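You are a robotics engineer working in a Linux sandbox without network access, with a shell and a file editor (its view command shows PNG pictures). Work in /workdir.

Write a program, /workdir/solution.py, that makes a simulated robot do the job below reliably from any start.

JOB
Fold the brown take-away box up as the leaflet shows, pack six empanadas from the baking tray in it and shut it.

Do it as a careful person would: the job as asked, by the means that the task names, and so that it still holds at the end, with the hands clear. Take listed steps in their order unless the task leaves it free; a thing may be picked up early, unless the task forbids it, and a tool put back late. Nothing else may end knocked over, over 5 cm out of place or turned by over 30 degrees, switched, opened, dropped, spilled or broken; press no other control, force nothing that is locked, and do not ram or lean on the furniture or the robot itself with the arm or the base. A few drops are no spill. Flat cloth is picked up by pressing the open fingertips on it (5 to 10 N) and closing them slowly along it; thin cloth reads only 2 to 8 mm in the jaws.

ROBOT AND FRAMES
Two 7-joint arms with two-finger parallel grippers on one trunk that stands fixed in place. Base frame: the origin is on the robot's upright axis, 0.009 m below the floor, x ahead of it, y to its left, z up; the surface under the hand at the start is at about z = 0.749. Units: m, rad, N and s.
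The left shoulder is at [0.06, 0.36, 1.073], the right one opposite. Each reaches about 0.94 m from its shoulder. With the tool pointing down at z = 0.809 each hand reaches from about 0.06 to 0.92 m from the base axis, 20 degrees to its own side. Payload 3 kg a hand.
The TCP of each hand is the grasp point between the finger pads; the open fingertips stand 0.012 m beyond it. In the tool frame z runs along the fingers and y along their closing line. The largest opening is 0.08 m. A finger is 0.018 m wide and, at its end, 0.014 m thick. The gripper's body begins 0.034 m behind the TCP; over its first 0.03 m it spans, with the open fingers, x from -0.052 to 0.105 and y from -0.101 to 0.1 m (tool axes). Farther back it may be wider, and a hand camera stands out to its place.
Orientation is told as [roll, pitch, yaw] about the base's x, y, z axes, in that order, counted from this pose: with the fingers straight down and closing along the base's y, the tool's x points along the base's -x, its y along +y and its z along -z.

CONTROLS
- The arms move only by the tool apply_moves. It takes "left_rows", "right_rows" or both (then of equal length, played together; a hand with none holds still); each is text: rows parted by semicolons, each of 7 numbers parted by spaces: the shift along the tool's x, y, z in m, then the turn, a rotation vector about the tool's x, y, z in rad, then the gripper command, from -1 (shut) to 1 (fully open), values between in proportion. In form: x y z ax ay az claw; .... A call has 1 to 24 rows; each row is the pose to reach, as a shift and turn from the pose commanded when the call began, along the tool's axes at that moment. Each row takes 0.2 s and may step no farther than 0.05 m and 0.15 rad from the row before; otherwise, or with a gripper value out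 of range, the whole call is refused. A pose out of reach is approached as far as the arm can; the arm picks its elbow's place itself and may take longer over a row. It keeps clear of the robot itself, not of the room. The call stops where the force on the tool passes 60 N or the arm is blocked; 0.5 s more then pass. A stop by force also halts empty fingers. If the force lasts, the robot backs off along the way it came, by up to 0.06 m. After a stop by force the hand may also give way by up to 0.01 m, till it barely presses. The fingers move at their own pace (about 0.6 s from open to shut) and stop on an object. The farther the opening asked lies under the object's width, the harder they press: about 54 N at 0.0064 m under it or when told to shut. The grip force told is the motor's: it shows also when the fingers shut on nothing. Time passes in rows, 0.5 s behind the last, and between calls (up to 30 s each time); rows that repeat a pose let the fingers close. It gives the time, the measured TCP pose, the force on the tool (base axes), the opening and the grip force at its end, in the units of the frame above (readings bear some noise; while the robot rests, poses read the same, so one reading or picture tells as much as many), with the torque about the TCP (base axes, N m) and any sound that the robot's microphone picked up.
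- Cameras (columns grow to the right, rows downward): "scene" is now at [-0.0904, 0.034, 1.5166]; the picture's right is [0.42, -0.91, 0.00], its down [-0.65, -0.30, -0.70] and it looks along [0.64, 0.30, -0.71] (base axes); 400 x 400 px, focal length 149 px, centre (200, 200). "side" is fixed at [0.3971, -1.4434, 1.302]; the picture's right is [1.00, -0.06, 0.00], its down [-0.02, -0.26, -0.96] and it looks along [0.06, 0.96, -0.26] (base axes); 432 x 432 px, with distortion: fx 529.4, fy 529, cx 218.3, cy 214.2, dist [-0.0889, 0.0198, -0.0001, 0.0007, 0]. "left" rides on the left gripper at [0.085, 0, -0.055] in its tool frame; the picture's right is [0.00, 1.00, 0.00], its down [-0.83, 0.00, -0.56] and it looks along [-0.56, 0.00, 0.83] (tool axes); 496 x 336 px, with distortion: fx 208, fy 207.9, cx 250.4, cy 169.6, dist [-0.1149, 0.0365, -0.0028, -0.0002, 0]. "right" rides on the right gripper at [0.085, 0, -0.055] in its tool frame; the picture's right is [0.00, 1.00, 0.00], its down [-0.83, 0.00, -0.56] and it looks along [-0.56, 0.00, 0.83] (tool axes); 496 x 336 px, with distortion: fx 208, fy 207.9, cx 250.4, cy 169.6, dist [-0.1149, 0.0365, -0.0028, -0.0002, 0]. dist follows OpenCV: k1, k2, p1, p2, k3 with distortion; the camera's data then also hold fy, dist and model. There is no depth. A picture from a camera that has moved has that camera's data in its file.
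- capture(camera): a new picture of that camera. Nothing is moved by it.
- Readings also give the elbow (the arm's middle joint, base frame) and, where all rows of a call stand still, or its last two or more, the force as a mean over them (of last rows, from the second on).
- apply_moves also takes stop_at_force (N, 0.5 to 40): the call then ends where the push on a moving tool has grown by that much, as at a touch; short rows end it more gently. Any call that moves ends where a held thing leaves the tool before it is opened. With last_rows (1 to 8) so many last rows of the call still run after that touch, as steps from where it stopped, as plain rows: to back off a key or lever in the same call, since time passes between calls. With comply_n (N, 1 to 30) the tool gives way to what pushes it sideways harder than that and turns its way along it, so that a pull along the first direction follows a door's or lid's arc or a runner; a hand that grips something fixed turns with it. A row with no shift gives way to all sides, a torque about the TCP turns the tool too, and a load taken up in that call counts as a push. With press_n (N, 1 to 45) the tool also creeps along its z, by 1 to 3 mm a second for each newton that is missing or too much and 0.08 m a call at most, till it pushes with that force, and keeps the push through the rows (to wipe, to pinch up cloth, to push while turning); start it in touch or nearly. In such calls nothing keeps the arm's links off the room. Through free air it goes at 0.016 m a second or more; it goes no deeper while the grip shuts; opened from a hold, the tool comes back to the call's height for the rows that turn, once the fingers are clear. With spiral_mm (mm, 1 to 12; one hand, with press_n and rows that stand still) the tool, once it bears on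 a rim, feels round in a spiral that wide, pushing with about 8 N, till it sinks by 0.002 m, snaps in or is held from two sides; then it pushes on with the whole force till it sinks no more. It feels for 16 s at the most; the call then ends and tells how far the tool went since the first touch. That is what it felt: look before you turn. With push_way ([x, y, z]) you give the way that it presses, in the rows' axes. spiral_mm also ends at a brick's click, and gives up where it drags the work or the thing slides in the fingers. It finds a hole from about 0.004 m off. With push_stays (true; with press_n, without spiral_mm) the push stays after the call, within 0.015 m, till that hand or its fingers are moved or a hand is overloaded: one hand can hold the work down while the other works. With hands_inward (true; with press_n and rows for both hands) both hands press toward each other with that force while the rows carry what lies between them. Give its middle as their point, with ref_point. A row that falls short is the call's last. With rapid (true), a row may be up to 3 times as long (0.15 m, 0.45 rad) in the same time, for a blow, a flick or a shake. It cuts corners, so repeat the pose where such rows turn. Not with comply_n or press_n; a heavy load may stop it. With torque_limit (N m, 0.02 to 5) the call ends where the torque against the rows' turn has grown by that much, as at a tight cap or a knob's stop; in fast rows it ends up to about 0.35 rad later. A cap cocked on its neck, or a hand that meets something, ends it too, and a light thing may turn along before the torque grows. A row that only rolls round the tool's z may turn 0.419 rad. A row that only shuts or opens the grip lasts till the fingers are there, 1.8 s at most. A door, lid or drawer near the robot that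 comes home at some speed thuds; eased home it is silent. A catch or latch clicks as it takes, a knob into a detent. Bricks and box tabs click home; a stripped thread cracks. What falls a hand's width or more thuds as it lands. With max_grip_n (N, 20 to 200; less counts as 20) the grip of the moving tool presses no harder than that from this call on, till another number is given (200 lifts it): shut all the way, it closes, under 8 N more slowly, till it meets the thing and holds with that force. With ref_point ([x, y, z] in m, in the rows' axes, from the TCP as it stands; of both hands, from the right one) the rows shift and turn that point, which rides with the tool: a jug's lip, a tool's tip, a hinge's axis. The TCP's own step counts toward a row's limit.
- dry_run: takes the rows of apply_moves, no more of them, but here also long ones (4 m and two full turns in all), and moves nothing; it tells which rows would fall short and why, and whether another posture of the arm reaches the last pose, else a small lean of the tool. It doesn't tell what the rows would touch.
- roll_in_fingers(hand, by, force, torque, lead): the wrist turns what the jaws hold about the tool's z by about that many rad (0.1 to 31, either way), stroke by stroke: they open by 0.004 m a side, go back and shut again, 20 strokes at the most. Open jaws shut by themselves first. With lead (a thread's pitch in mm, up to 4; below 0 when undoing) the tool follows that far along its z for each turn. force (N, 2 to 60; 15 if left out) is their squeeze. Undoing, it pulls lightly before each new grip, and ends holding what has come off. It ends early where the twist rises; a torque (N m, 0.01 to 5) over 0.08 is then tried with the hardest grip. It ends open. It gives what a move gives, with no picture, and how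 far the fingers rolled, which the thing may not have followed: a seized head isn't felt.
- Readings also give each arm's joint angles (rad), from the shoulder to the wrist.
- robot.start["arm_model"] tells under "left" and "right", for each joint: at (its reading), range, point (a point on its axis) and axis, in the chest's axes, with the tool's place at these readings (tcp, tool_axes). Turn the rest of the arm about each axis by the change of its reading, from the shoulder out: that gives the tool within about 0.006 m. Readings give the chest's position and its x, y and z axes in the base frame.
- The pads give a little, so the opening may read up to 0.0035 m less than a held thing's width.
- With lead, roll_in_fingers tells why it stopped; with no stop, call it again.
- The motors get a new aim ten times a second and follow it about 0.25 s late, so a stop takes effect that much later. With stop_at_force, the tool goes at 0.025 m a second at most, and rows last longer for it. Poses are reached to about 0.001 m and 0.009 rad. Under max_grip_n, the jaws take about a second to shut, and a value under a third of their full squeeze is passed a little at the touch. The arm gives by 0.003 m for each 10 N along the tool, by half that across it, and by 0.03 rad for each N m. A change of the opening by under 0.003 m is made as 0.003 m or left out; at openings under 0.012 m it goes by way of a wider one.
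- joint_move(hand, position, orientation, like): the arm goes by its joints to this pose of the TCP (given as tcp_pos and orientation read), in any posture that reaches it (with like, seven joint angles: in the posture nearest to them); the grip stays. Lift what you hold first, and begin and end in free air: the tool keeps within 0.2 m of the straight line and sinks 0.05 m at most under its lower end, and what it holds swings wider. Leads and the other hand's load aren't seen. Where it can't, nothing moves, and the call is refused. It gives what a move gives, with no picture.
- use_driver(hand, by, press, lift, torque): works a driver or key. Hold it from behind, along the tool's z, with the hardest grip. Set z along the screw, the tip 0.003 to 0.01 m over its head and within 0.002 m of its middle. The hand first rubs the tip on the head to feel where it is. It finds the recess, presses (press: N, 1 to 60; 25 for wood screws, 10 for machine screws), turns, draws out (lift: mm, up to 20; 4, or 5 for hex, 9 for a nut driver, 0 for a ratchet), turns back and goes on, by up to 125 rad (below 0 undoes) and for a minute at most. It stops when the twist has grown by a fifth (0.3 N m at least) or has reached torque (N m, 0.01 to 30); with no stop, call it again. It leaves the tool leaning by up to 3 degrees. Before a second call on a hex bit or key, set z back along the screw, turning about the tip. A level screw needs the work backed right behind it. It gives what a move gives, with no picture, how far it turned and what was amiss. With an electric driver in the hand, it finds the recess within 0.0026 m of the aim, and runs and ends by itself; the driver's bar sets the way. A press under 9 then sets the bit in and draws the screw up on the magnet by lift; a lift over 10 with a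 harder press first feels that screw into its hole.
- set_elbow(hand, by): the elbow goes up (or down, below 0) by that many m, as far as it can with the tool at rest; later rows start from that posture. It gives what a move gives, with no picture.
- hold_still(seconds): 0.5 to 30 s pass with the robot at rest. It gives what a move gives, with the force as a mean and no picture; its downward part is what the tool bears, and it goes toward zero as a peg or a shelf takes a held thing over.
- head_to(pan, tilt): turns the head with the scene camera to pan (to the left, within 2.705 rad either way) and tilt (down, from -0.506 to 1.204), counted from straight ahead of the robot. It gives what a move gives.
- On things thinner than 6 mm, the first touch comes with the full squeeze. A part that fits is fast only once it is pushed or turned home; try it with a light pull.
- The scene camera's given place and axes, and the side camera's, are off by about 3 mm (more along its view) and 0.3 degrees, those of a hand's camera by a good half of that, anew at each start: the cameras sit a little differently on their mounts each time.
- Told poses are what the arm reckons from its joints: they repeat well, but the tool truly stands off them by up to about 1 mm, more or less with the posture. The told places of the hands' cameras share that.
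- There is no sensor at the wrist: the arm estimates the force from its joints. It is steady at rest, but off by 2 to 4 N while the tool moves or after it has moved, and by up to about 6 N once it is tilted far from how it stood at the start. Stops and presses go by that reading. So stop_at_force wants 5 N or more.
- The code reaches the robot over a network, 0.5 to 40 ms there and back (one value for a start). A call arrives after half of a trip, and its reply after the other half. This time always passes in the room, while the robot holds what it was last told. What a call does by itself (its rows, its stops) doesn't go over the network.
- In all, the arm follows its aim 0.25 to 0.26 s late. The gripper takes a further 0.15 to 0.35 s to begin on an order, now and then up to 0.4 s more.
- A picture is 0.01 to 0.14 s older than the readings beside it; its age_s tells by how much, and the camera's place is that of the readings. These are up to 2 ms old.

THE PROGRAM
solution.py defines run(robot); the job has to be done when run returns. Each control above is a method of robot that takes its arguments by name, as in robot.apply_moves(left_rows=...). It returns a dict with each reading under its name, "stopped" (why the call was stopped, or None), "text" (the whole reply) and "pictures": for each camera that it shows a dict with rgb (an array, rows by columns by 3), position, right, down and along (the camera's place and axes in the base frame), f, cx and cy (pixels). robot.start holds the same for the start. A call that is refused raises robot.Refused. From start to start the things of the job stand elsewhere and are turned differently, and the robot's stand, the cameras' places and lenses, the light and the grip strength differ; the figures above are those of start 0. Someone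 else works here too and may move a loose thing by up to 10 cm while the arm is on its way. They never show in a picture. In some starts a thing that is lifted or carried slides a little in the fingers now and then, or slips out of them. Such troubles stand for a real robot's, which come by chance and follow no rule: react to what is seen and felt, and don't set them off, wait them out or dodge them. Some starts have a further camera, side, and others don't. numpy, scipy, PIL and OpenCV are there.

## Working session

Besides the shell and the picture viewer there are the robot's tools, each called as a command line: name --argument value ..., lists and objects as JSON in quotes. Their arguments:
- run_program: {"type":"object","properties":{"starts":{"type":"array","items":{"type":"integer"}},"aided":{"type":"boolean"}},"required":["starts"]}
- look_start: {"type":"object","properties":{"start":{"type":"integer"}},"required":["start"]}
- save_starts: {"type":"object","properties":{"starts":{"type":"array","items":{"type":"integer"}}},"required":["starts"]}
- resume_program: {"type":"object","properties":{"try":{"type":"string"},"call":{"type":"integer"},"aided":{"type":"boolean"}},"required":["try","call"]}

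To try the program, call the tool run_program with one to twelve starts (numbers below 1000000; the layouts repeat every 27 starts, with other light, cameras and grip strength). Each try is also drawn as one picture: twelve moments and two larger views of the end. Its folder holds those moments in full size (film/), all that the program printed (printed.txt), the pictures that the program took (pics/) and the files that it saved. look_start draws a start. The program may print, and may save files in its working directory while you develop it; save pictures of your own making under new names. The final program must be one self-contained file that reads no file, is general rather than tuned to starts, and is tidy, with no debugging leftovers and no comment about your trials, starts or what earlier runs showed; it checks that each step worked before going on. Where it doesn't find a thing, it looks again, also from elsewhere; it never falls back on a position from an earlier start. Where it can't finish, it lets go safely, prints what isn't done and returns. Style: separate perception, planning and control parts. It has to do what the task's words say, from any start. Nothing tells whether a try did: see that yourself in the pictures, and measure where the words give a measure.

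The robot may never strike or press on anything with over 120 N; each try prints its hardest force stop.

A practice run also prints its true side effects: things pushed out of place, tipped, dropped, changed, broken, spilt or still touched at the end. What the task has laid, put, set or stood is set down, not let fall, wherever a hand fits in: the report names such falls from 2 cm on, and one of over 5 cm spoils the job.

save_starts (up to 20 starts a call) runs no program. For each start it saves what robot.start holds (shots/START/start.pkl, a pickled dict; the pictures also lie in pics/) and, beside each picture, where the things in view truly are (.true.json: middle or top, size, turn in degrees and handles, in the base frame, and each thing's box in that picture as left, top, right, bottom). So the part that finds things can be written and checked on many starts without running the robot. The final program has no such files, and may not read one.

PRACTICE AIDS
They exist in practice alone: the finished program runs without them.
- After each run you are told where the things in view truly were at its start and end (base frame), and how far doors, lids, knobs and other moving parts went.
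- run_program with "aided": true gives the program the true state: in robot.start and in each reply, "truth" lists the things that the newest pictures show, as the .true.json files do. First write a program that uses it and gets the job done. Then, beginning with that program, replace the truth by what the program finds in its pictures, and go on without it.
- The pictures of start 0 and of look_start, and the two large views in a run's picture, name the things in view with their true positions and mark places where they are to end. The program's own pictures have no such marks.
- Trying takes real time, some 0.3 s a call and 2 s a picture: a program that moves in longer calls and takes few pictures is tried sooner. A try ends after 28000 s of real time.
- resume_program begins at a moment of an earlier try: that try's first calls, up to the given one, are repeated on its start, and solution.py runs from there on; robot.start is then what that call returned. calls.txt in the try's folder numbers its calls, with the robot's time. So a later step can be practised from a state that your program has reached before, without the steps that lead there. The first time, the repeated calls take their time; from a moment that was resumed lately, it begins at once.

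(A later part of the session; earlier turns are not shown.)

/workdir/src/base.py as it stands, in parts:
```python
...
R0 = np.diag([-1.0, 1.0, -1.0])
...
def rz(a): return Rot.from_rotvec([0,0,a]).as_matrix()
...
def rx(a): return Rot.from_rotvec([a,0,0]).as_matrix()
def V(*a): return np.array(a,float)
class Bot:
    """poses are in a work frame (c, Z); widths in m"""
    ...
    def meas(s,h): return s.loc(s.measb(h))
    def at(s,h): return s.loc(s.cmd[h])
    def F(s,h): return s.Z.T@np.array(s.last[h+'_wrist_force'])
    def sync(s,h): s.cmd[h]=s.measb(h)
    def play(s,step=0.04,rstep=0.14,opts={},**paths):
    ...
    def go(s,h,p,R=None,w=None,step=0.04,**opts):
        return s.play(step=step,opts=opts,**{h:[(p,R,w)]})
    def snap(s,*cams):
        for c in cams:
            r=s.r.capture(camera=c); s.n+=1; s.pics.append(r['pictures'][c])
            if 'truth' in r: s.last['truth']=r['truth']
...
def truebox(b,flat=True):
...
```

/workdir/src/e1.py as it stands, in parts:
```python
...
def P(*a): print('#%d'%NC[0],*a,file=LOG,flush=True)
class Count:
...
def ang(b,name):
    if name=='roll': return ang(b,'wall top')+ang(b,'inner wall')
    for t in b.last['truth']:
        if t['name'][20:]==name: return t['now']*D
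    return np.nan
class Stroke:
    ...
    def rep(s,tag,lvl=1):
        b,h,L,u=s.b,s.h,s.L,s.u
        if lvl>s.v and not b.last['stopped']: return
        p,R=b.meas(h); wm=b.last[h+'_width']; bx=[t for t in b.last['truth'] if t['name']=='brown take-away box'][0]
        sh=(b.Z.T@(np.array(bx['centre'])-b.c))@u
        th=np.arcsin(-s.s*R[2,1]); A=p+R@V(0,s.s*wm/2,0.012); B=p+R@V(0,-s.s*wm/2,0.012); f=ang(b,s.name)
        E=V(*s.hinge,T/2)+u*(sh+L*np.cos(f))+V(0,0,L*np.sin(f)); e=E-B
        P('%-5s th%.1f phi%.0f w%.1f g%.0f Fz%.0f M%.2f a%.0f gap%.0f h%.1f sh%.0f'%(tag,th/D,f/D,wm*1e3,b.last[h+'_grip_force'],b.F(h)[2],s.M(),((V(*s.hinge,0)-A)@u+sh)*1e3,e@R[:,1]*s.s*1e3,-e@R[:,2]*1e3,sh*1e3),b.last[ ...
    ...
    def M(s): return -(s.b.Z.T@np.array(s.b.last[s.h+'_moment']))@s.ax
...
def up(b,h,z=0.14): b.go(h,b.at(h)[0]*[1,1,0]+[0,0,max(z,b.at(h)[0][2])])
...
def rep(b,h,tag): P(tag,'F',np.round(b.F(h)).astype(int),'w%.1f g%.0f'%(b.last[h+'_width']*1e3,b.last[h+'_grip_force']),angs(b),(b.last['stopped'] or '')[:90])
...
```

```bash
cd /workdir; ls runs/025_start13 runs/025_start13/* runs/024_start13/pics start0/pics; cat runs/025_start13/log.txt; cat runs/024_start13/log.txt; python3 -c "
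import json
d=json.load(open('shots/13/pics/000_scene.true.json'))
for t in d if isinstance(d,list) else d.get('things',d): print(t)
" | head -60
```

```text
runs/025_start13/calls.txt
runs/025_start13/film.png
runs/025_start13/log.txt
runs/025_start13/printed.txt
runs/025_start13/solution.py

runs/024_start13/pics:
285_left.json
285_left.png
289_left.json
289_left.png
293_left.json
293_left.png

runs/025_start13:
calls.txt
film
film.png
log.txt
pics
printed.txt
solution.py

runs/025_start13/film:
00_344s.png
01_344s.png
02_362s.png
03_362s.png
04_362s.png
05_381s.png
06_381s.png
07_402s.png
08_402s.png
09_402s.png
10_406s.png
11_406s.png

runs/025_start13/pics:
299_left.json
299_left.png
307_left.json
307_left.png
308_right.json
308_right.png
310_left.json
310_left.png
311_right.json
311_right.png

start0/pics:
000_left.json
000_left.png
000_right.json
000_right.png
000_scene.json
000_scene.png
000_side.json
000_side.png
#253 open F [ 1 -2  1] w49.9 g0 FW=88 IW=107 WT=41 LFE=90 RFE=90 RBE=88 LBE=90 box[0 0 1] y-169 t0 
#254 up F [ 0 -1  1] w49.9 g0 IW=65 RBE=88 WT=28 LBE=90 FW=51 LFE=88 box[0 0 1] y-169 t0 
#258 press 55 z56.2 F [-5  1 20] w78.9 g0 IW=89 WT=33 FW=46 RFE=95 LFE=100 RBE=88 LBE=90 box[0 0 1] y-169 t0 
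#259 press 50 z55.9 F [-9  3 31] w78.9 g0 IW=89 WT=33 FW=47 RFE=103 LFE=107 RBE=88 LBE=90 box[0 0 1] y-169 t0 
#260 press 45 z55.4 F [-9  4 40] w78.9 g0 IW=90 WT=32 FW=48 RFE=114 RBE=88 LFE=116 LBE=90 box[0 0 1] y-169 t0 
#261 press 40 z55.3 F [-11   3  47] w78.9 g0 IW=91 WT=31 FW=50 RBE=88 LBE=90 RFE=125 LFE=127 box[0 0 1] y-169 t0 
#262 press 36 z54.9 F [-13   3  55] w78.9 g0 IW=92 WT=30 FW=51 RBE=88 LBE=90 RFE=137 LFE=137 box[0 0 1] y-169 t0 
#265 up F [ 1  1 -2] w78.9 g0 IW=65 RBE=88 LBE=90 WT=28 FW=45 RFE=88 LFE=93 box[0 0 1] y-169 t0 
#233 pinch F [ 2 -1  2] w2.4 g23 IW=88 WT=2 RBE=88 LBE=90 RFE=88 LFE=92 box[0 0 1] y-169 t0 
#234 lift 30 F [-1 11  0] w2.6 g24 IW=84 BW=4 WT=2 FW=8 RBE=88 LBE=90 RFE=88 LFE=92 box[0 0 8] y-169 t4 
#235 lift 60 F [1 5 2] w2.4 g21 IW=46 WT=-1 FW=56 RBE=88 LBE=90 RFE=88 LFE=92 box[ 1 -1  1] y-169 t0 
#236 lift 88 F [0 3 6] w2.4 g21 IW=23 WT=-2 FW=84 RBE=88 LBE=90 RFE=88 LFE=92 box[ 1 -1  1] y-169 t0 
#238 back F [ 4  0 -2] w2.4 g21 IW=50 WT=-1 FW=48 RBE=88 LBE=90 RFE=88 LFE=92 box[ 1 -1  1] y-169 t0 
#240 free F [ 0 -1 -1] w40.3 g0 IW=50 WT=-1 RBE=88 LBE=90 FW=46 RFE=88 box[ 1 -1  1] y-169 t0 
#241 start F [ 2 -2  1] w40.3 g0 IW=50 WT=-1 FW=46 RBE=88 LBE=90 RFE=88 box[0 0 1] y-169 t0 
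#242 r1 F [-1  2  1] w40.3 g0 WT=2 IW=75 FW=71 RFE=88 LFE=92 RBE=88 LBE=90 box[0 0 1] y-169 t0 
#243 r2 F [0 2 0] w40.5 g0 WT=3 IW=75 FW=88 RFE=89 LFE=92 RBE=88 LBE=90 box[0 0 1] y-169 t0 
#245 r3 F [0 4 9] w42.9 g0 WT=7 IW=91 FW=91 LFE=94 RFE=92 RBE=88 LBE=90 box[0 0 1] y-169 t0 
#246 r4 F [-5  3 23] w34.1 g0 IW=106 WT=12 FW=91 LFE=91 RFE=91 RBE=88 LBE=90 box[0 0 1] y-169 t0 
#248 r5 F [-5 -2 32] w29.3 g13 IW=113 WT=21 FW=90 LFE=90 RFE=90 RBE=88 LBE=90 box[0 0 1] y-169 t0 
#249 r6 F [-2 -7 26] w25.0 g12 IW=115 WT=31 FW=90 LFE=90 RFE=90 RBE=88 LBE=90 box[0 0 1] y-169 t0 
#250 r7 F [ 0 -5 13] w14.4 g12 IW=118 FW=90 WT=49 LFE=90 RFE=90 RBE=88 LBE=90 box[0 0 1] y-169 t0 
#252 r8 F [-1 -2 13] w7.4 g45 IW=124 FW=90 WT=56 LFE=90 RFE=90 RBE=88 LBE=90 box[0 0 1] y-169 t0 
#253 r9 F [-7  3 31] w7.4 g45 IW=123 FW=90 WT=56 LFE=90 RFE=90 RBE=88 LBE=90 box[0 0 1] y-169 t0 
{'name': 'brown take-away box', 'centre': [0.554, -0.045, 0.75], 'size': [0.212, 0.211, 0.002], 'yaw': -169.0, 'tilt': 0, 'foot_top_z': [0.748, 0.751], 'box': [212, 198, 257, 229]}
{'name': 'empanada', 'centre': [0.682, 0.27, 0.764], 'size': [0.083, 0.042, 0.022], 'yaw': 123.0, 'tilt': 0, 'foot_top_z': [0.753, 0.775], 'box': [174, 184, 188, 190]}
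{'name': 'brown take-away box inside', 'top': [0.554, -0.047, 0.751], 'size': [0.186, 0.176], 'yaw': -169.0}
{'name': 'empanada', 'centre': [0.628, 0.495, 0.764], 'size': [0.083, 0.042, 0.022], 'yaw': 129.0, 'tilt': 0, 'foot_top_z': [0.753, 0.775], 'box': [134, 185, 149, 192]}
{'name': 'empanada', 'centre': [0.558, 0.446, 0.764], 'size': [0.083, 0.042, 0.022], 'yaw': 122.0, 'tilt': 0, 'foot_top_z': [0.753, 0.775], 'box': [138, 194, 153, 202]}
{'name': 'empanada', 'centre': [0.752, 0.319, 0.764], 'size': [0.083, 0.042, 0.022], 'yaw': 128.0, 'tilt': 0, 'foot_top_z': [0.753, 0.775], 'box': [169, 175, 182, 182]}
{'name': 'empanada', 'centre': [0.62, 0.358, 0.764], 'size': [0.083, 0.042, 0.022], 'yaw': 127.0, 'tilt': 0, 'foot_top_z': [0.753, 0.775], 'box': [156, 189, 171, 196]}
{'name': 'empanada', 'centre': [0.69, 0.407, 0.764], 'size': [0.083, 0.042, 0.022], 'yaw': 120.0, 'tilt': 0, 'foot_top_z': [0.753, 0.775], 'box': [153, 180, 166, 187]}
{'name': 'brown take-away box front wall', 'centre': [0.529, 0.084, 0.75], 'moves': 'turns', 'axis': [0.98, 0.19, 0.0], 'pivot': [0.534, 0.058, 0.75], 'now': -0.0, 'shut_open': [90.0, 0.0], 'box': [203, 198, 214, 230]}
{'name': 'brown take-away box right side', 'centre': [0.424, -0.07, 0.75], 'moves': 'turns', 'axis': [-0.19, 0.98, 0.0], 'pivot': [0.449, -0.065, 0.75], 'now': 0.0, 'shut_open': [90.0, 0.0], 'box': [215, 229, 259, 239]}
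{'name': 'brown take-away box right front ear', 'centre': [0.399, 0.06, 0.75], 'handles': [[0.399, 0.083, 0.75]], 'moves': 'turns', 'axis': [0.98, 0.19, 0.0], 'pivot': [0.404, 0.031, 0.75], 'now': -0.0, 'shut_open': [90.0, 0.0], 'box': [203, 230, 215, 238]}
{'name': 'brown take-away box wall top', 'centre': [0.524, 0.113, 0.75], 'moves': 'turns', 'axis': [0.98, 0.19, 0.0], 'pivot': [0.524, 0.11, 0.75], 'now': -0.0, 'shut_open': [90.0, 0.0], 'box': [202, 198, 204, 229]}
{'name': 'brown take-away box inner wall', 'centre': [0.518, 0.141, 0.75], 'handles': [[0.515, 0.159, 0.75]], 'moves': 'turns', 'axis': [0.98, 0.19, 0.0], 'pivot': [0.523, 0.116, 0.75], 'now': -0.0, 'shut_open': [90.0, 0.0], 'box': [192, 198, 202, 229]}
{'name': 'brown take-away box left side', 'centre': [0.684, -0.021, 0.75], 'moves': 'turns', 'axis': [0.19, -0.98, 0.0], 'pivot': [0.658, -0.025, 0.75], 'now': 0.0, 'shut_open': [90.0, 0.0], 'box': [212, 191, 249, 198]}
{'name': 'brown take-away box back wall', 'centre': [0.578, -0.175, 0.75], 'moves': 'turns', 'axis': [-0.98, -0.19, 0.0], 'pivot': [0.574, -0.149, 0.75], 'now': -0.0, 'shut_open': [90.0, 0.0], 'box': [249, 198, 268, 229]}
{'name': 'brown take-away box left front ear', 'centre': [0.659, 0.109, 0.75], 'handles': [[0.645, 0.129, 0.75]], 'moves': 'turns', 'axis': [0.98, 0.19, 0.0], 'pivot': [0.665, 0.08, 0.75], 'now': -0.0, 'shut_open': [90.0, 0.0], 'box': [202, 192, 213, 198]}
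```

View /workdir/start0/pics/000_scene.png

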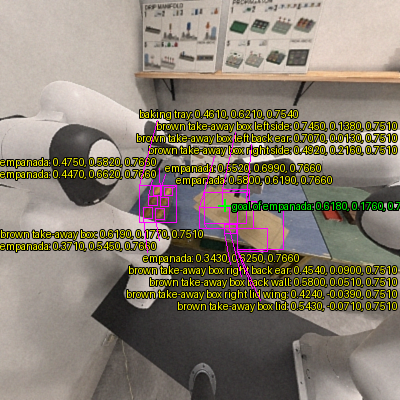

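View /workdir/start0/pics/000_right.png

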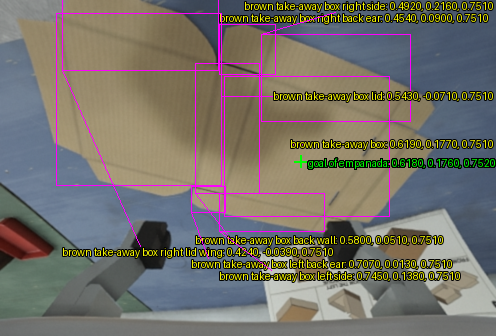

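View /workdir/runs/025_start13/film.png

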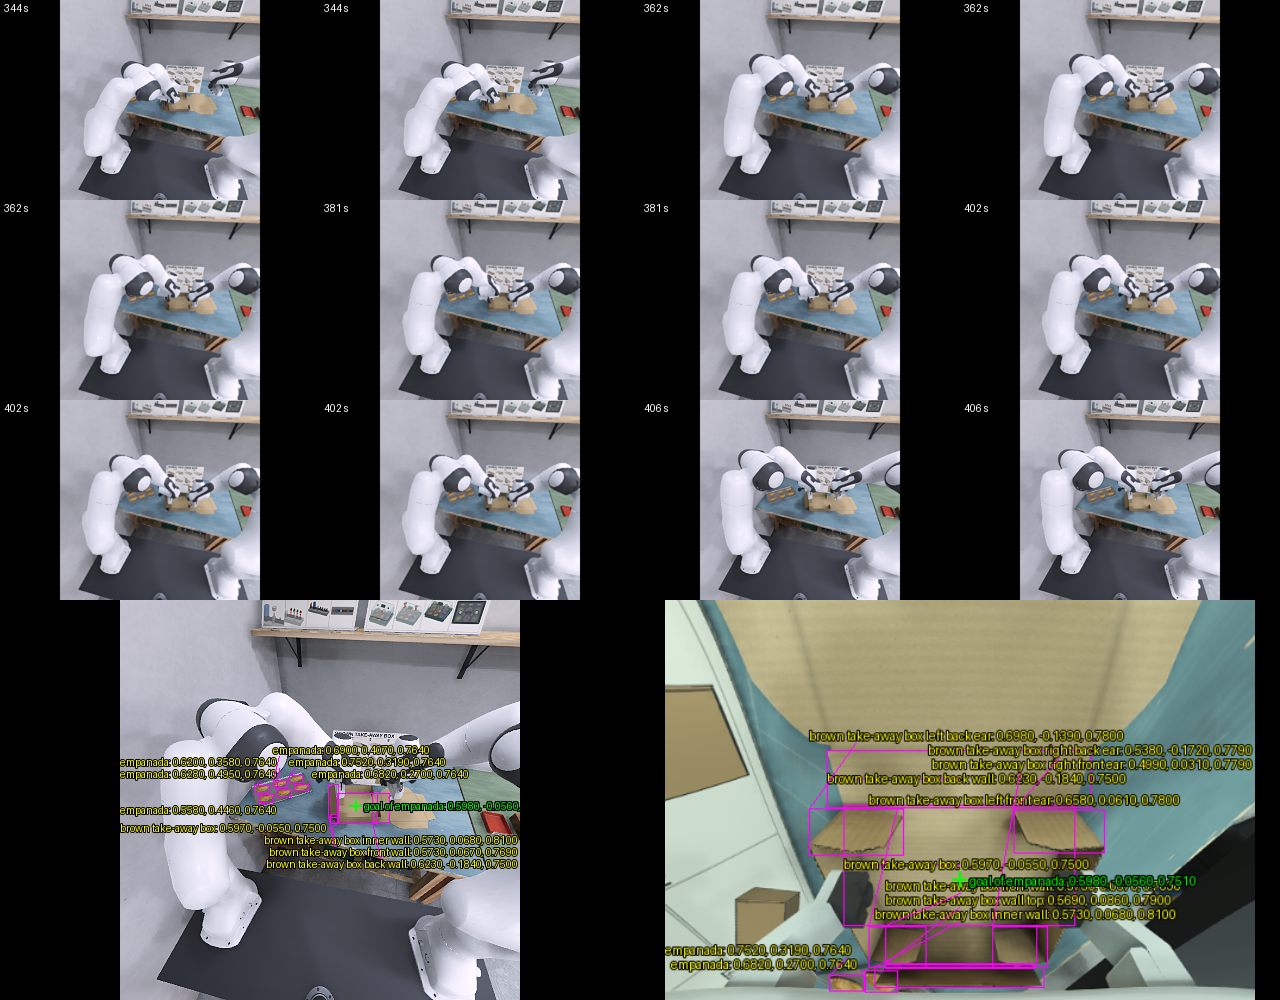

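View /workdir/runs/024_start13/pics/293_left.png

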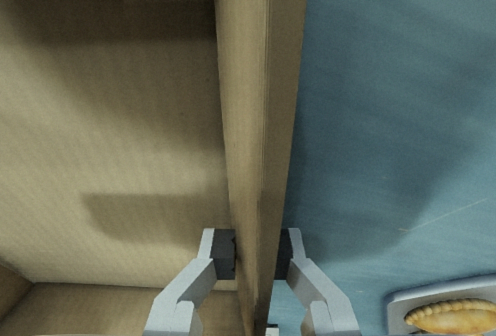

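```bash
cd /workdir; cat src/base.py src/e1.py > solution.py; cat >> solution.py <<'EOF'
def run(robot):
    b=Bot(Count(robot,252)); h='left'
    b.c=V(0.554,-0.0455,0.7487); b.Z=rz(10.7*D); truebox(b)
    b.play(left=[(None,None,0.0115)]*6); b.sync(h); rep(b,h,'open z%.1f'%(b.meas(h)[0][2]*1e3-12))
    p,R=b.at(h)
    for z in (11,7,3,0,-3,-6,-9,-11):
        b.go(h,V(p[0],p[1],z/1e3+0.012),step=0.002); rep(b,h,'press %d z%.1f'%(z,b.meas(h)[0][2]*1e3-12))
        if b.F(h)[2]>50: break
    b.last=b.r.hold_still(seconds=5); rep(b,h,'held'); print(b.last['text'])
    b.snap(h,'right')
    b.go(h,V(p[0],p[1],0.028),step=0.004); rep(b,h,'unload')
    b.play(left=[(None,None,0.03)]*6); rep(b,h,'open')
    up(b,h); rep(b,h,'up'); b.snap(h,'right')
EOF
```

```text
(no output)
```

resume_program --try "024_start13" --call 252 --aided true

```text
start 13: the program ran to its end; ended at 410 s after 16 calls; force stops 0; side effects: order box inner is still touched; order box lid is still touched; picture: runs/026_start13/film.png
truly, at the start (base frame, m): brown take-away box middle [0.554, -0.045, 0.75], turned -169.0 degrees; empanada middle [0.682, 0.27, 0.764], turned 123.0 degrees; brown take-away box inside top [0.554, -0.047, 0.751], turned -169.0 degrees; empanada middle [0.628, 0.495, 0.764], turned 129.0 degrees; empanada middle [0.558, 0.446, 0.764], turned 122.0 degrees; empanada middle [0.752, 0.319, 0.764], turned 128.0 degrees; empanada middle [0.62, 0.358, 0.764], turned 127.0 degrees; empanada middle [0.69, 0.407, 0.764], turned 120.0 degrees; brown take-away box front wall middle [0.529, 0.084, 0.75], turned to -0.0 degrees (shut 90.0, open 0.0); brown take-away box right side middle [0.424, -0.07, 0.75], turned to 0.0 degrees (shut 90.0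, open 0.0); brown take-away box right front ear middle [0.399, 0.06, 0.75], turned to -0.0 degrees (shut 90.0, open 0.0); brown take-away box wall top middle [0.524, 0.113, 0.75], turned to -0.0 degrees (shut 90.0, open 0.0); brown take-away box inner wall middle [0.518, 0.141, 0.75], turned to -0.0 degrees (shut 90.0, open 0.0); brown take-away box left side middle [0.684, -0.021, 0.75], turned to 0.0 degrees (shut 90.0, open 0.0); brown take-away box back wall middle [0.578, -0.175, 0.75], turned to -0.0 degrees (shut 90.0, open 0.0); brown take-away box left front ear middle [0.659, 0.109, 0.75], turned to -0.0 degrees (shut 90.0, open 0.0)
truly, at the end (base frame, m): brown take-away box middle [0.598, -0.041, 0.811], turned -169.0 degrees; empanada middle [0.682, 0.27, 0.764], turned 123.0 degrees; brown take-away box inside top [0.599, -0.043, 0.811], turned -169.0 degrees; empanada middle [0.558, 0.446, 0.764], turned 122.0 degrees; empanada middle [0.752, 0.319, 0.764], turned 128.0 degrees; empanada middle [0.62, 0.358, 0.764], turned 127.0 degrees; empanada middle [0.69, 0.407, 0.764], turned 120.0 degrees; brown take-away box front wall middle [0.581, 0.042, 0.878], turned to 90.3 degrees (shut 90.0, open 0.0); brown take-away box inner wall middle [0.583, 0.036, 0.879], turned to 118.2 degrees (shut 90.0, open 0.0); brown take-away box wall top middle [0.584, 0.029, 0.902], turned to 61.5 degrees (shut 90.0, open 0.0); brown take-away box back wall middle [0.622, -0.16, 0.758], turned to 4.9 degrees (shut 90.0, open 0.0); brown take-away box lid middle [0.648, -0.283, 0.75], turned to 19.5 degrees (shut 90.0, open 0.0); brown take-away box right back ear middle [0.543, -0.161, 0.792], turned to 87.3 degrees (shut 90.0, open 0.0); brown take-away box left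 back ear middle [0.696, -0.128, 0.793], turned to 89.8 degrees (shut 90.0, open 0.0); brown take-away box right side middle [0.496, -0.073, 0.835], turned to 88.2 degrees (shut 90.0, open 0.0); brown take-away box right lid wing middle [0.527, -0.312, 0.75], turned to 0.7 degrees (shut 90.0, open 0.0)
truly, parts that move: brown take-away box front wall turns from 90 (shut) to 0 (open) degrees: -0 at the start, -0 to 90.5 on the way, 90.3 at the end; brown take-away box right side turns from 90 (shut) to 0 (open) degrees: 0 at the start, 0 to 88.6 on the way, 88.2 at the end; brown take-away box right front ear turns from 90 (shut) to 0 (open) degrees: -0 at the start, -0 to 90 on the way, 89.8 at the end; brown take-away box wall top turns from 90 (shut) to 0 (open) degrees: -0 at the start, -0 to 71.4 on the way, 61.5 at the end; brown take-away box inner wall turns from 90 (shut) to 0 (open) degrees: -0 at the start, -0 to 123.7 on the way, 118.2 at the end; brown take-away box left side turns from 90 (shut) to 0 (open) degrees: 0 at the start, 0 to 88.6 on the way, 88.2 at the end; brown take-away box back wall turns from 90 (shut) to 0 (open) degrees: -0 at the start, -0 to 4.9 on the way, 4.9 at the end; brown take-away box left front ear turns from 90 (shut) to 0 (open) degrees: -0 at the start, -0 to -0 on the way, -0 at the end
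time: 404.7
left_tcp_pos: [0.5788, 0.044, 0.7707]
left_orientation: [-0.019, -0.012, 0.197]
left_wrist_force: [-16.7, 5.1, 54.2]
left_mean force: [-17.16, 5.28, 54.3]
left_moment: [-0.15, 0.08, -0.07]
left_width: 0.0117
left_grip_force: 2.4
left_joint angles: [0.911, 0.707, -0.353, 1.958, 0.464, 0.536, 0.433]
left_elbow: [0.244, 0.169, 1.263]
right_tcp_pos: [0.6264, -0.1988, 0.763]
right_orientation: [-0.002, 0.002, 1.773]
right_wrist_force: [2.2, -1.2, 17.8]
right_mean force: [2.27, -1.1, 17.85]
right_moment: [0.0, 0.48, 0.31]
right_width: 0.0794
right_grip_force: 0.4
right_joint angles: [-0.017, 0.674, 0.276, 2.018, -0.37, 0.496, -1.246]
right_elbow: [0.3199, -0.3422, 1.27]
chest position: [-0.0017, 0.0001, 1.073]
chest axes: [[1.0, 0.0, 0.0018], [0.0, 1.0, -0.0002], [-0.0018, 0.0002, 1.0]]
head pan, tilt: [0.183, 0.829]
stops so far: 1, the hardest at 60 N
```

```bash
cd /workdir; cat $(ls -d runs/*|tail -1)/log.txt
```

```text
#253 open z21.7 F [ 1 -3  0] w11.5 g2 IW=122 FW=90 WT=52 RBE=88 LBE=90 LS=88 RS=88 box[0 0 1] y-169 t0 
#254 press 11 z11.6 F [-2 -2 14] w11.4 g1 FW=90 IW=122 WT=54 RBE=88 LBE=90 LS=88 RS=88 box[0 0 1] y-169 t0 
#255 press 7 z10.4 F [-4  0 19] w11.4 g0 FW=90 IW=106 WT=70 RBE=88 LBE=90 LS=88 RS=88 box[0 0 1] y-169 t0 
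#256 press 3 z10.3 F [-7  2 28] w11.4 g0 FW=90 IW=106 WT=70 RBE=88 LBE=90 LS=88 RS=88 box[0 0 1] y-169 t0 
#257 press 0 z10.3 F [-10   4  35] w11.4 g0 FW=90 IW=105 WT=71 RBE=88 LBE=90 LS=88 RS=88 box[0 0 1] y-169 t0 
#258 press -3 z10.3 F [-12   7  41] w11.5 g1 FW=90 IW=105 WT=71 RBE=88 LBE=90 LS=88 RS=88 box[0 0 1] y-169 t0 
#259 press -6 z10.3 F [-14   6  48] w11.5 g1 FW=90 IW=105 WT=71 RBE=88 LBE=90 LS=89 RS=89 box[0 0 1] y-169 t0 
#260 press -9 z10.2 F [-16   9  54] w11.7 g2 FW=90 IW=105 WT=71 RBE=88 LBE=90 LS=89 RS=89 box[0 0 1] y-169 t0 
#261 held F [-15   8  54] w11.7 g2 FW=90 IW=105 WT=71 RBE=88 LBE=90 LS=89 RS=89 box[0 0 1] y-169 t0 
#264 unload F [ 0 -3  2] w11.4 g1 FW=90 IW=107 WT=71 RFE=90 RBE=88 LBE=90 RS=88 LS=88 box[0 0 1] y-169 t0 
#265 open F [-1 -2  4] w30.6 g1 FW=89 IW=102 WT=66 RFE=90 RBE=88 LBE=90 RS=88 LS=88 box[0 0 1] y-169 t0 
#266 up F [ 1 -7 -6] w31.0 g2 FW=90 IW=118 WT=62 BW=5 RFE=90 L=20 RBE=87 LBE=90 RS=88 RLW=1 LS=88 box[ 3 13 62] y-169 t24 
```

```bash
cd /workdir; ls runs/026_start13/pics; cat > tools/m.py <<'EOF'
import sys,cv2,numpy as np,glob
# montage: m.py out cols scale files...
out,cols,sc=sys.argv[1],int(sys.argv[2]),float(sys.argv[3]); fs=sys.argv[4:]
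ims=[cv2.imread(f) for f in fs]; H=max(i.shape[0] for i in ims); W=max(i.shape[1] for i in ims)
rows=(len(ims)+cols-1)//cols; M=np.zeros((rows*H,cols*W,3),np.uint8)
for k,(i,f) in enumerate(zip(ims,fs)):
    cv2.putText(i,f.split('/')[-1][:-4],(3,12),0,0.4,(0,255,255),1)
    M[k//cols*H:k//cols*H+i.shape[0],k%cols*W:k%cols*W+i.shape[1]]=i
cv2.imwrite(out,cv2.resize(M,None,fx=sc,fy=sc,interpolation=cv2.INTER_AREA if sc<1 else cv2.INTER_CUBIC))
EOF
python3 tools/m.py v/a.png 2 1.3 runs/026_start13/pics/*.png
```

```text
306_left.json
306_left.png
307_right.json
307_right.png
312_left.json
312_left.png
313_right.json
313_right.png
```

View /workdir/v/a.png

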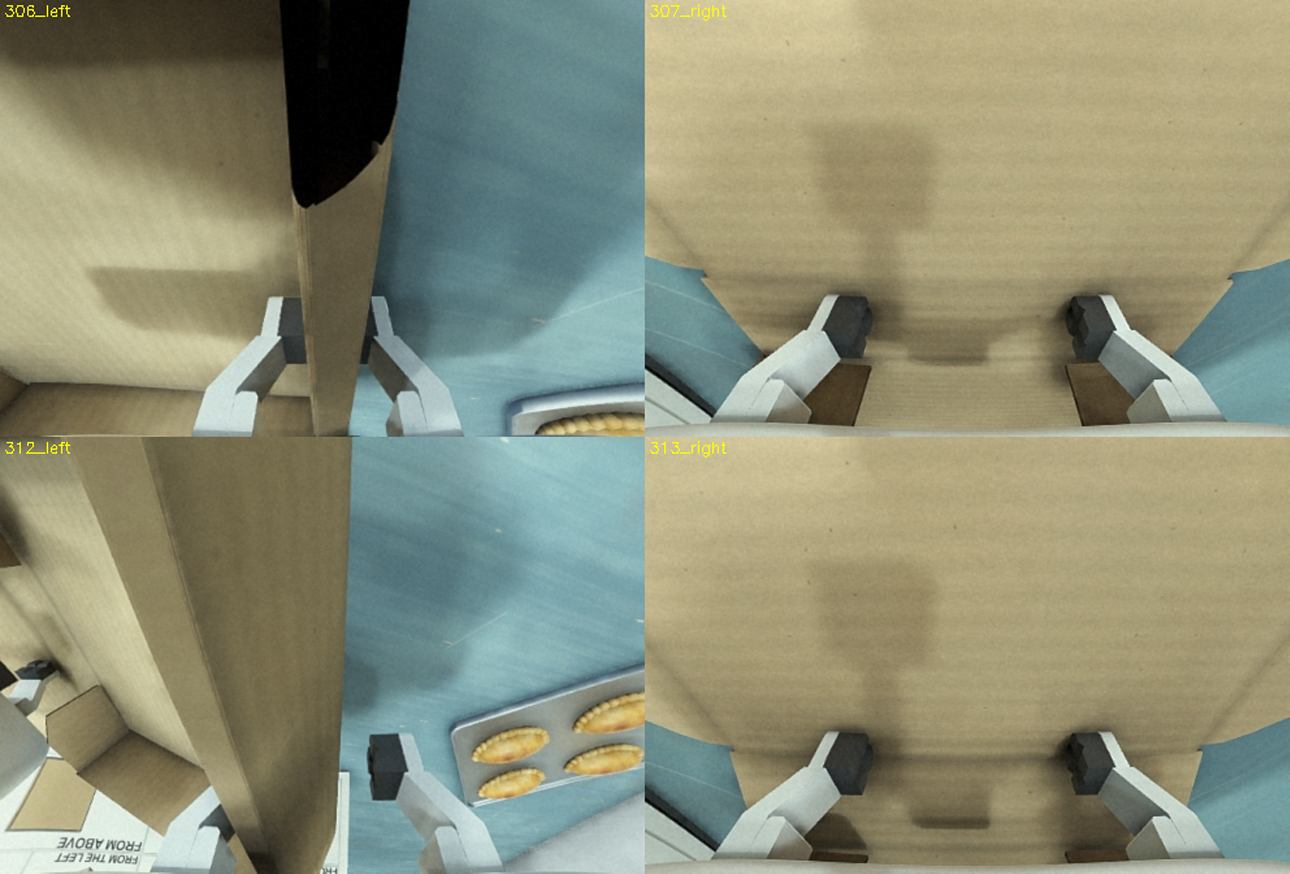

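```bash
cd /workdir; cat src/base.py src/e1.py > solution.py; cat >> solution.py <<'EOF'
def run(robot):
    b=Bot(Count(robot,252)); h='left'
    b.c=V(0.554,-0.0455,0.7487); b.Z=rz(10.7*D); truebox(b)
    def zz(): return ' z%.1f'%(b.meas(h)[0][2]*1e3-12)
    b.play(left=[(None,None,0.0115)]*6); b.sync(h); rep(b,h,'open'+zz())
    p,R=b.at(h)
    for z in (11,5):
        b.go(h,V(p[0],p[1],z/1e3+0.012),step=0.002); rep(b,h,'press %d'%z+zz())
    b.play(left=[(None,None,0.008)]*10,opts=dict(max_grip_n=20)); rep(b,h,'pinch'+zz())
    for z in (2,-1,-4):
        b.go(h,V(p[0],p[1],z/1e3+0.012),step=0.002); rep(b,h,'press %d'%z+zz())
    b.play(left=[(None,None,0.0)]*10,opts=dict(max_grip_n=20)); rep(b,h,'pinch'+zz())
    b.go(h,V(p[0],p[1],0.028),step=0.004); rep(b,h,'unload')
    b.play(left=[(None,None,0.06)]*6); rep(b,h,'open')
    up(b,h); rep(b,h,'up'); b.snap(h); rep(b,h,'up')
EOF
```

```text
(no output)
```

resume_program --try "024_start13" --call 252 --aided true

```text
start 13: the program ran to its end; ended at 410 s after 12 calls; force stops 0; side effects: order box back is still touched; picture: runs/027_start13/film.png
truly, at the start (base frame, m): brown take-away box middle [0.554, -0.045, 0.75], turned -169.0 degrees; empanada middle [0.682, 0.27, 0.764], turned 123.0 degrees; brown take-away box inside top [0.554, -0.047, 0.751], turned -169.0 degrees; empanada middle [0.628, 0.495, 0.764], turned 129.0 degrees; empanada middle [0.558, 0.446, 0.764], turned 122.0 degrees; empanada middle [0.752, 0.319, 0.764], turned 128.0 degrees; empanada middle [0.62, 0.358, 0.764], turned 127.0 degrees; empanada middle [0.69, 0.407, 0.764], turned 120.0 degrees; brown take-away box front wall middle [0.529, 0.084, 0.75], turned to -0.0 degrees (shut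 90.0, open 0.0); brown take-away box right side middle [0.424, -0.07, 0.75], turned to 0.0 degrees (shut 90.0, open 0.0); brown take-away box right front ear middle [0.399, 0.06, 0.75], turned to -0.0 degrees (shut 90.0, open 0.0); brown take-away box wall top middle [0.524, 0.113, 0.75], turned to -0.0 degrees (shut 90.0, open 0.0); brown take-away box inner wall middle [0.518, 0.141, 0.75], turned to -0.0 degrees (shut 90.0, open 0.0); brown take-away box left side middle [0.684, -0.021, 0.75], turned to 0.0 degrees (shut 90.0, open 0.0); brown take-away box back wall middle [0.578, -0.175, 0.75], turned to -0.0 degrees (shut 90.0, open 0.0); brown take-away box left front ear middle [0.659, 0.109, 0.75], turned to -0.0 degrees (shut 90.0, open 0.0)
truly, at the end (base frame, m): brown take-away box middle [0.598, -0.054, 0.75], turned -169.0 degrees; empanada middle [0.682, 0.27, 0.764], turned 123.0 degrees; brown take-away box inside top [0.598, -0.056, 0.751], turned -169.0 degrees; empanada middle [0.558, 0.446, 0.764], turned 122.0 degrees; empanada middle [0.752, 0.319, 0.764], turned 128.0 degrees; empanada middle [0.62, 0.358, 0.764], turned 127.0 degrees; empanada middle [0.69, 0.407, 0.764], turned 120.0 degrees; brown take-away box back wall middle [0.624, -0.184, 0.75], turned to -0.0 degrees (shut 90.0, open 0.0); brown take-away box inner wall middle [0.575, 0.058, 0.807], turned to 66.2 degrees (shut 90.0, open 0.0); brown take-away box right back ear middle [0.539, -0.172, 0.779], turned to 87.8 degrees (shut 90.0, open 0.0); brown take-away box wall top middle [0.571, 0.081, 0.794], turned to 38.8 degrees (shut 90.0, open 0.0); brown take-away box left back ear middle [0.699, -0.138, 0.78], turned to 90.2 degrees (shut 90.0, open 0.0); brown take-away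 box lid middle [0.649, -0.309, 0.75], turned to 0.0 degrees (shut 90.0, open 0.0); brown take-away box right lid wing middle [0.529, -0.337, 0.75], turned to 0.1 degrees (shut 90.0, open 0.0); brown take-away box left lid wing middle [0.771, -0.288, 0.75], turned to 0.2 degrees (shut 90.0, open 0.0); brown take-away box right side middle [0.491, -0.076, 0.776], turned to 83.5 degrees (shut 90.0, open 0.0)
truly, parts that move: brown take-away box front wall turns from 90 (shut) to 0 (open) degrees: -0 at the start, -0 to 90.5 on the way, 51.8 at the end; brown take-away box right side turns from 90 (shut) to 0 (open) degrees: 0 at the start, 0 to 88.5 on the way, 83.5 at the end; brown take-away box right front ear turns from 90 (shut) to 0 (open) degrees: -0 at the start, -0 to -0 on the way, -0 at the end; brown take-away box wall top turns from 90 (shut) to 0 (open) degrees: -0 at the start, -0 to 71.5 on the way, 38.8 at the end; brown take-away box inner wall turns from 90 (shut) to 0 (open) degrees: -0 at the start, -0 to 123.7 on the way, 66.2 at the end; brown take-away box left side turns from 90 (shut) to 0 (open) degrees: 0 at the start, 0 to 88.5 on the way, 80.3 at the end; brown take-away box back wall turns from 90 (shut) to 0 (open) degrees: -0 at the start, -0 to -0 on the way, -0 at the end; brown take-away box left front ear turns from 90 (shut) to 0 (open) degrees: -0 at the start, -0 to -0 on the way, -0 at the end
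```

```bash
cd /workdir; cat $(ls -d runs/*|tail -1)/log.txt
```

```text
#253 open z21.7 F [ 1 -3  0] w11.5 g2 IW=122 FW=90 WT=52 RBE=88 LBE=90 LS=88 RS=88 box[0 0 1] y-169 t0 
#254 press 11 z11.6 F [-2 -2 14] w11.4 g1 FW=90 IW=122 WT=54 RBE=88 LBE=90 LS=88 RS=88 box[0 0 1] y-169 t0 
#255 press 5 z10.4 F [-6  1 24] w11.4 g0 FW=90 IW=106 WT=70 RBE=88 LBE=90 LS=88 RS=88 box[0 0 1] y-169 t0 
#256 pinch z10.2 F [-5  3 25] w9.1 g20 FW=90 IW=107 WT=71 RBE=88 LBE=90 LS=88 RS=88 box[0 0 1] y-169 t0 
#257 press 2 z10.2 F [-7  4 32] w9.1 g21 FW=90 IW=107 WT=71 RBE=88 LBE=90 LS=88 RS=88 box[0 0 1] y-169 t0 
#258 press -1 z10.2 F [-10   6  39] w9.0 g20 FW=90 IW=107 WT=71 RBE=88 LBE=90 LS=88 RS=88 box[0 0 1] y-169 t0 
#259 press -4 z10.2 F [-12   8  46] w9.0 g20 FW=90 IW=107 WT=71 RBE=88 LBE=90 LS=88 RS=88 box[0 0 1] y-169 t0 
#260 pinch z10.2 F [-12   8  46] w9.0 g20 FW=90 IW=107 WT=71 RBE=88 LBE=90 LS=88 RS=88 box[0 0 1] y-169 t0 
#261 unload F [ 2 -4  2] w7.8 g22 FW=90 IW=109 WT=72 RBE=88 LBE=90 LS=88 RS=88 box[0 1 1] y-169 t0 
#262 open F [-1  0  6] w59.5 g1 FW=89 IW=89 WT=61 RBE=88 LBE=90 RS=87 LS=87 box[0 1 1] y-169 t0 
#263 up F [ 1 -2  0] w59.5 g0 IW=66 RBE=88 WT=39 LBE=90 FW=52 RS=84 LS=80 box[0 1 1] y-169 t0 
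#264 up F [ 1 -2  0] w59.5 g0 IW=66 RBE=88 WT=39 LBE=90 RS=84 box[0 1 1] y-169 t0 
```

```bash
cd /workdir; cat src/base.py src/e1.py > solution.py; cat >> solution.py <<'EOF'
def run(robot):
    b=Bot(Count(robot,252)); h='left'
    b.c=V(0.554,-0.0455,0.7487); b.Z=rz(10.7*D); truebox(b)
    def zz(): return ' z%.1f WT%.1f IW%.1f FW%.1f'%(b.meas(h)[0][2]*1e3-12,ang(b,'wall top')/D,ang(b,'inner wall')/D,ang(b,'front wall')/D)
    b.play(left=[(None,None,0.0115)]*6); b.sync(h); rep(b,h,'open'+zz())
    p,R=b.at(h)
    for z in (11,5):
        b.go(h,V(p[0],p[1],z/1e3+0.012),step=0.002); rep(b,h,'press %d'%z+zz())
    b.go(h,V(p[0],p[1],0.024),step=0.004); rep(b,h,'unload'+zz())
    b.play(left=[(None,None,0.0)]*10,opts=dict(max_grip_n=20)); rep(b,h,'pinch'+zz())
    for z in (8,5,2,-1,-4,-7):
        b.go(h,V(p[0],p[1],z/1e3+0.012),step=0.002); rep(b,h,'press %d'%z+zz())
    b.play(left=[(None,None,0.0115)]*6); rep(b,h,'loose'+zz())
    b.play(left=[(None,None,0.0)]*10,opts=dict(max_grip_n=200)); rep(b,h,'pinch'+zz())
    b.play(left=[(None,None,0.0115)]*6); rep(b,h,'loose'+zz())
    b.go(h,V(p[0],p[1],0.028),step=0.004); rep(b,h,'unload'+zz())
    b.play(left=[(None,None,0.06)]*6); rep(b,h,'open')
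    up(b,h); rep(b,h,'up'); b.snap(h); rep(b,h,'up')
EOF
```

```text
(no output)
```

resume_program --try "024_start13" --call 252 --aided true

```text
start 13: the program ran to its end; ended at 407 s after 12 calls; force stops 0; side effects: order box inner is still touched; order box back is still touched; order box roll is still touched; picture: runs/028_start13/film.png
truly, at the start (base frame, m): brown take-away box middle [0.554, -0.045, 0.75], turned -169.0 degrees; empanada middle [0.682, 0.27, 0.764], turned 123.0 degrees; brown take-away box inside top [0.554, -0.047, 0.751], turned -169.0 degrees; empanada middle [0.628, 0.495, 0.764], turned 129.0 degrees; empanada middle [0.558, 0.446, 0.764], turned 122.0 degrees; empanada middle [0.752, 0.319, 0.764], turned 128.0 degrees; empanada middle [0.62, 0.358, 0.764], turned 127.0 degrees; empanada middle [0.69, 0.407, 0.764], turned 120.0 degrees; brown take-away box front wall middle [0.529, 0.084, 0.75], turned to -0.0 degrees (shut 90.0, open 0.0); brown take-away box right side middle [0.424, -0.07, 0.75], turned to 0.0 degrees (shut 90.0, open 0.0); brown take-away box right front ear middle [0.399, 0.06, 0.75], turned to -0.0 degrees (shut 90.0, open 0.0); brown take-away box wall top middle [0.524, 0.113, 0.75], turned to -0.0 degrees (shut 90.0, open 0.0); brown take-away box inner wall middle [0.518, 0.141, 0.75], turned to -0.0 degrees (shut 90.0, open 0.0); brown take-away box left side middle [0.684, -0.021, 0.75], turned to 0.0 degrees (shut 90.0, open 0.0); brown take-away box back wall middle [0.578, -0.175, 0.75], turned to -0.0 degrees (shut 90.0, open 0.0); brown take-away box left front ear middle [0.659, 0.109, 0.75], turned to -0.0 degrees (shut 90.0, open 0.0)
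truly, at the end (base frame, m): brown take-away box middle [0.598, -0.055, 0.75], turned -169.0 degrees; empanada middle [0.682, 0.27, 0.764], turned 123.0 degrees; brown take-away box inside top [0.599, -0.056, 0.751], turned -169.0 degrees; empanada middle [0.558, 0.446, 0.764], turned 122.0 degrees; empanada middle [0.752, 0.319, 0.764], turned 128.0 degrees; brown take-away box front wall middle [0.578, 0.049, 0.776], turned to 89.8 degrees (shut 90.0, open 0.0); brown take-away box inner wall middle [0.579, 0.043, 0.779], turned to 109.2 degrees (shut 90.0, open 0.0); brown take-away box back wall middle [0.624, -0.184, 0.75], turned to -0.0 degrees (shut 90.0, open 0.0); brown take-away box wall top middle [0.578, 0.046, 0.803], turned to 67.8 degrees (shut 90.0, open 0.0); brown take-away box right back ear middle [0.542, -0.172, 0.777], turned to 87.8 degrees (shut 90.0, open 0.0); brown take-away box left back ear middle [0.695, -0.14, 0.777], turned to 90.3 degrees (shut 90.0, open 0.0); brown take-away box lid middle [0.649, -0.309, 0.75], turned to 0.0 degrees (shut 90.0, open 0.0); brown take-away box left side middle [0.703, -0.034, 0.776], turned to 88.4 degrees (shut 90.0, open 0.0); brown take-away box right side middle [0.493, -0.075, 0.776], turned to 88.4 degrees (shut 90.0, open 0.0); brown take-away box right lid wing middle [0.529, -0.337, 0.75], turned to 0.1 degrees (shut 90.0, open 0.0); brown take-away box left lid wing middle [0.771, -0.289, 0.75], turned to 0.2 degrees (shut 90.0, open 0.0)
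truly, parts that move: brown take-away box front wall turns from 90 (shut) to 0 (open) degrees: -0 at the start, -0 to 90.5 on the way, 89.8 at the end; brown take-away box right side turns from 90 (shut) to 0 (open) degrees: 0 at the start, 0 to 88.5 on the way, 88.4 at the end; brown take-away box right front ear turns from 90 (shut) to 0 (open) degrees: -0 at the start, -0 to -0 on the way, -0 at the end; brown take-away box wall top turns from 90 (shut) to 0 (open) degrees: -0 at the start, -0 to 71.2 on the way, 67.8 at the end; brown take-away box inner wall turns from 90 (shut) to 0 (open) degrees: -0 at the start, -0 to 123.7 on the way, 109.2 at the end; brown take-away box left side turns from 90 (shut) to 0 (open) degrees: 0 at the start, 0 to 88.5 on the way, 88.4 at the end; brown take-away box back wall turns from 90 (shut) to 0 (open) degrees: -0 at the start, -0 to -0 on the way, -0 at the end; brown take-away box left front ear turns from 90 (shut) to 0 (open) degrees: -0 at the start, -0 to -0 on the way, -0 at the end
#12 SHORT l p[  0.2 102.2  22.7] e[-0.4  0.8 17.7] F[ 2.3 -2.4 -1.8] w11.8 box[0 0 1] y-169 t0 FW=90 IW=109 WT=68 RBE=88 LBE=90 LS=88 RS=88
```

```bash
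cd /workdir; cat $(ls -d runs/*|tail -1)/log.txt
```

```text
#253 open z21.7 WT51.7 IW121.9 FW90.3 F [ 1 -3  0] w11.5 g2 IW=122 FW=90 WT=52 RBE=88 LBE=90 LS=88 RS=88 box[0 0 1] y-169 t0 
#254 press 11 z11.6 WT54.5 IW121.9 FW90.4 F [-2 -2 14] w11.4 g1 FW=90 IW=122 WT=54 RBE=88 LBE=90 LS=88 RS=88 box[0 0 1] y-169 t0 
#255 press 5 z10.4 WT70.1 IW105.8 FW90.5 F [-6  1 24] w11.4 g0 FW=90 IW=106 WT=70 RBE=88 LBE=90 LS=88 RS=88 box[0 0 1] y-169 t0 
#256 unload z10.4 WT70.4 IW106.6 FW89.7 F [ 0 -3  9] w11.4 g0 FW=90 IW=107 WT=70 RBE=88 LBE=90 LS=88 RS=88 box[0 0 1] y-169 t0 
#257 pinch z10.4 WT71.0 IW109.2 FW89.9 F [ 0 -2 10] w7.7 g36 FW=90 IW=109 WT=71 RBE=88 LBE=90 LS=88 RS=88 box[0 0 1] y-169 t0 
#258 press 8 z10.4 WT71.0 IW109.2 FW90.0 F [-3  2 19] w7.7 g36 FW=90 IW=109 WT=71 RBE=88 LBE=90 LS=88 RS=88 box[0 0 1] y-169 t0 
#259 press 5 z10.4 WT70.9 IW109.2 FW90.0 F [-5  4 26] w7.7 g36 FW=90 IW=109 WT=71 RBE=88 LBE=90 LS=88 RS=88 box[0 0 1] y-169 t0 
#260 press 2 z10.4 WT70.9 IW109.2 FW90.0 F [-7  6 33] w7.7 g36 FW=90 IW=109 WT=71 RBE=88 LBE=90 LS=88 RS=88 box[0 0 1] y-169 t0 
#261 press -1 z10.4 WT70.9 IW109.2 FW90.1 F [-10   8  39] w7.7 g35 FW=90 IW=109 WT=71 RBE=88 LBE=90 LS=88 RS=88 box[0 0 1] y-169 t0 
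#262 press -4 z10.4 WT71.0 IW109.2 FW90.0 F [-11   8  46] w7.7 g36 FW=90 IW=109 WT=71 RBE=88 LBE=90 LS=88 RS=88 box[0 0 1] y-169 t0 
#263 press -7 z10.4 WT71.2 IW109.0 FW90.0 F [-13  10  52] w7.7 g36 FW=90 IW=109 WT=71 RBE=88 LBE=90 LS=88 RS=88 box[0 0 1] y-169 t0 
```

```bash
cd /workdir; cat src/base.py src/e1.py > solution.py; cat >> solution.py <<'EOF'
def run(robot):
    b=Bot(Count(robot,252)); h='left'
    b.c=V(0.554,-0.0455,0.7487); b.Z=rz(10.7*D); truebox(b)
    def rep(b,h,tag): P(tag,'y%.1f z%.1f WT%.1f IW%.1f FW%.1f'%(b.meas(h)[0][1]*1e3,b.meas(h)[0][2]*1e3-12,ang(b,'wall top')/D,ang(b,'inner wall')/D,ang(b,'front wall')/D),np.round(b.F(h)),'w%.1f g%.0f'%(b.last[h+'_width']*1e3,b.last[h+'_grip_force']))
    b.play(left=[(None,None,0.0115)]*6); b.sync(h); rep(b,h,'open')
    p,R=b.at(h)
    for z in (11,5,-2):
        b.go(h,V(p[0],p[1],z/1e3+0.012),step=0.002); rep(b,h,'press %d'%z)
    for g in (20,26,32,40,50,200):
        b.play(left=[(None,None,0.0)]*5,opts=dict(max_grip_n=g)); rep(b,h,'pinch %d'%g)
    b.go(h,V(p[0],p[1],0.02),step=0.002); rep(b,h,'less')
    # look at tabs with the right hand
    up(b,'right'); Rr=rx(0)@rz(-90*D)@R0
    b.go('right',V(0.0,-0.16,0.14),rz(0)@R0); b.go('right',V(0.0,-0.16,0.14),Rr); b.snap('right')
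    b.go('right',V(0.0,-0.15,0.02),Rr,0.02); b.snap('right')
    b.go('right',V(0.0,-0.11,0.02),rx(20*D)@Rr,0.02); b.snap('right')
EOF
```

```text
(no output)
```

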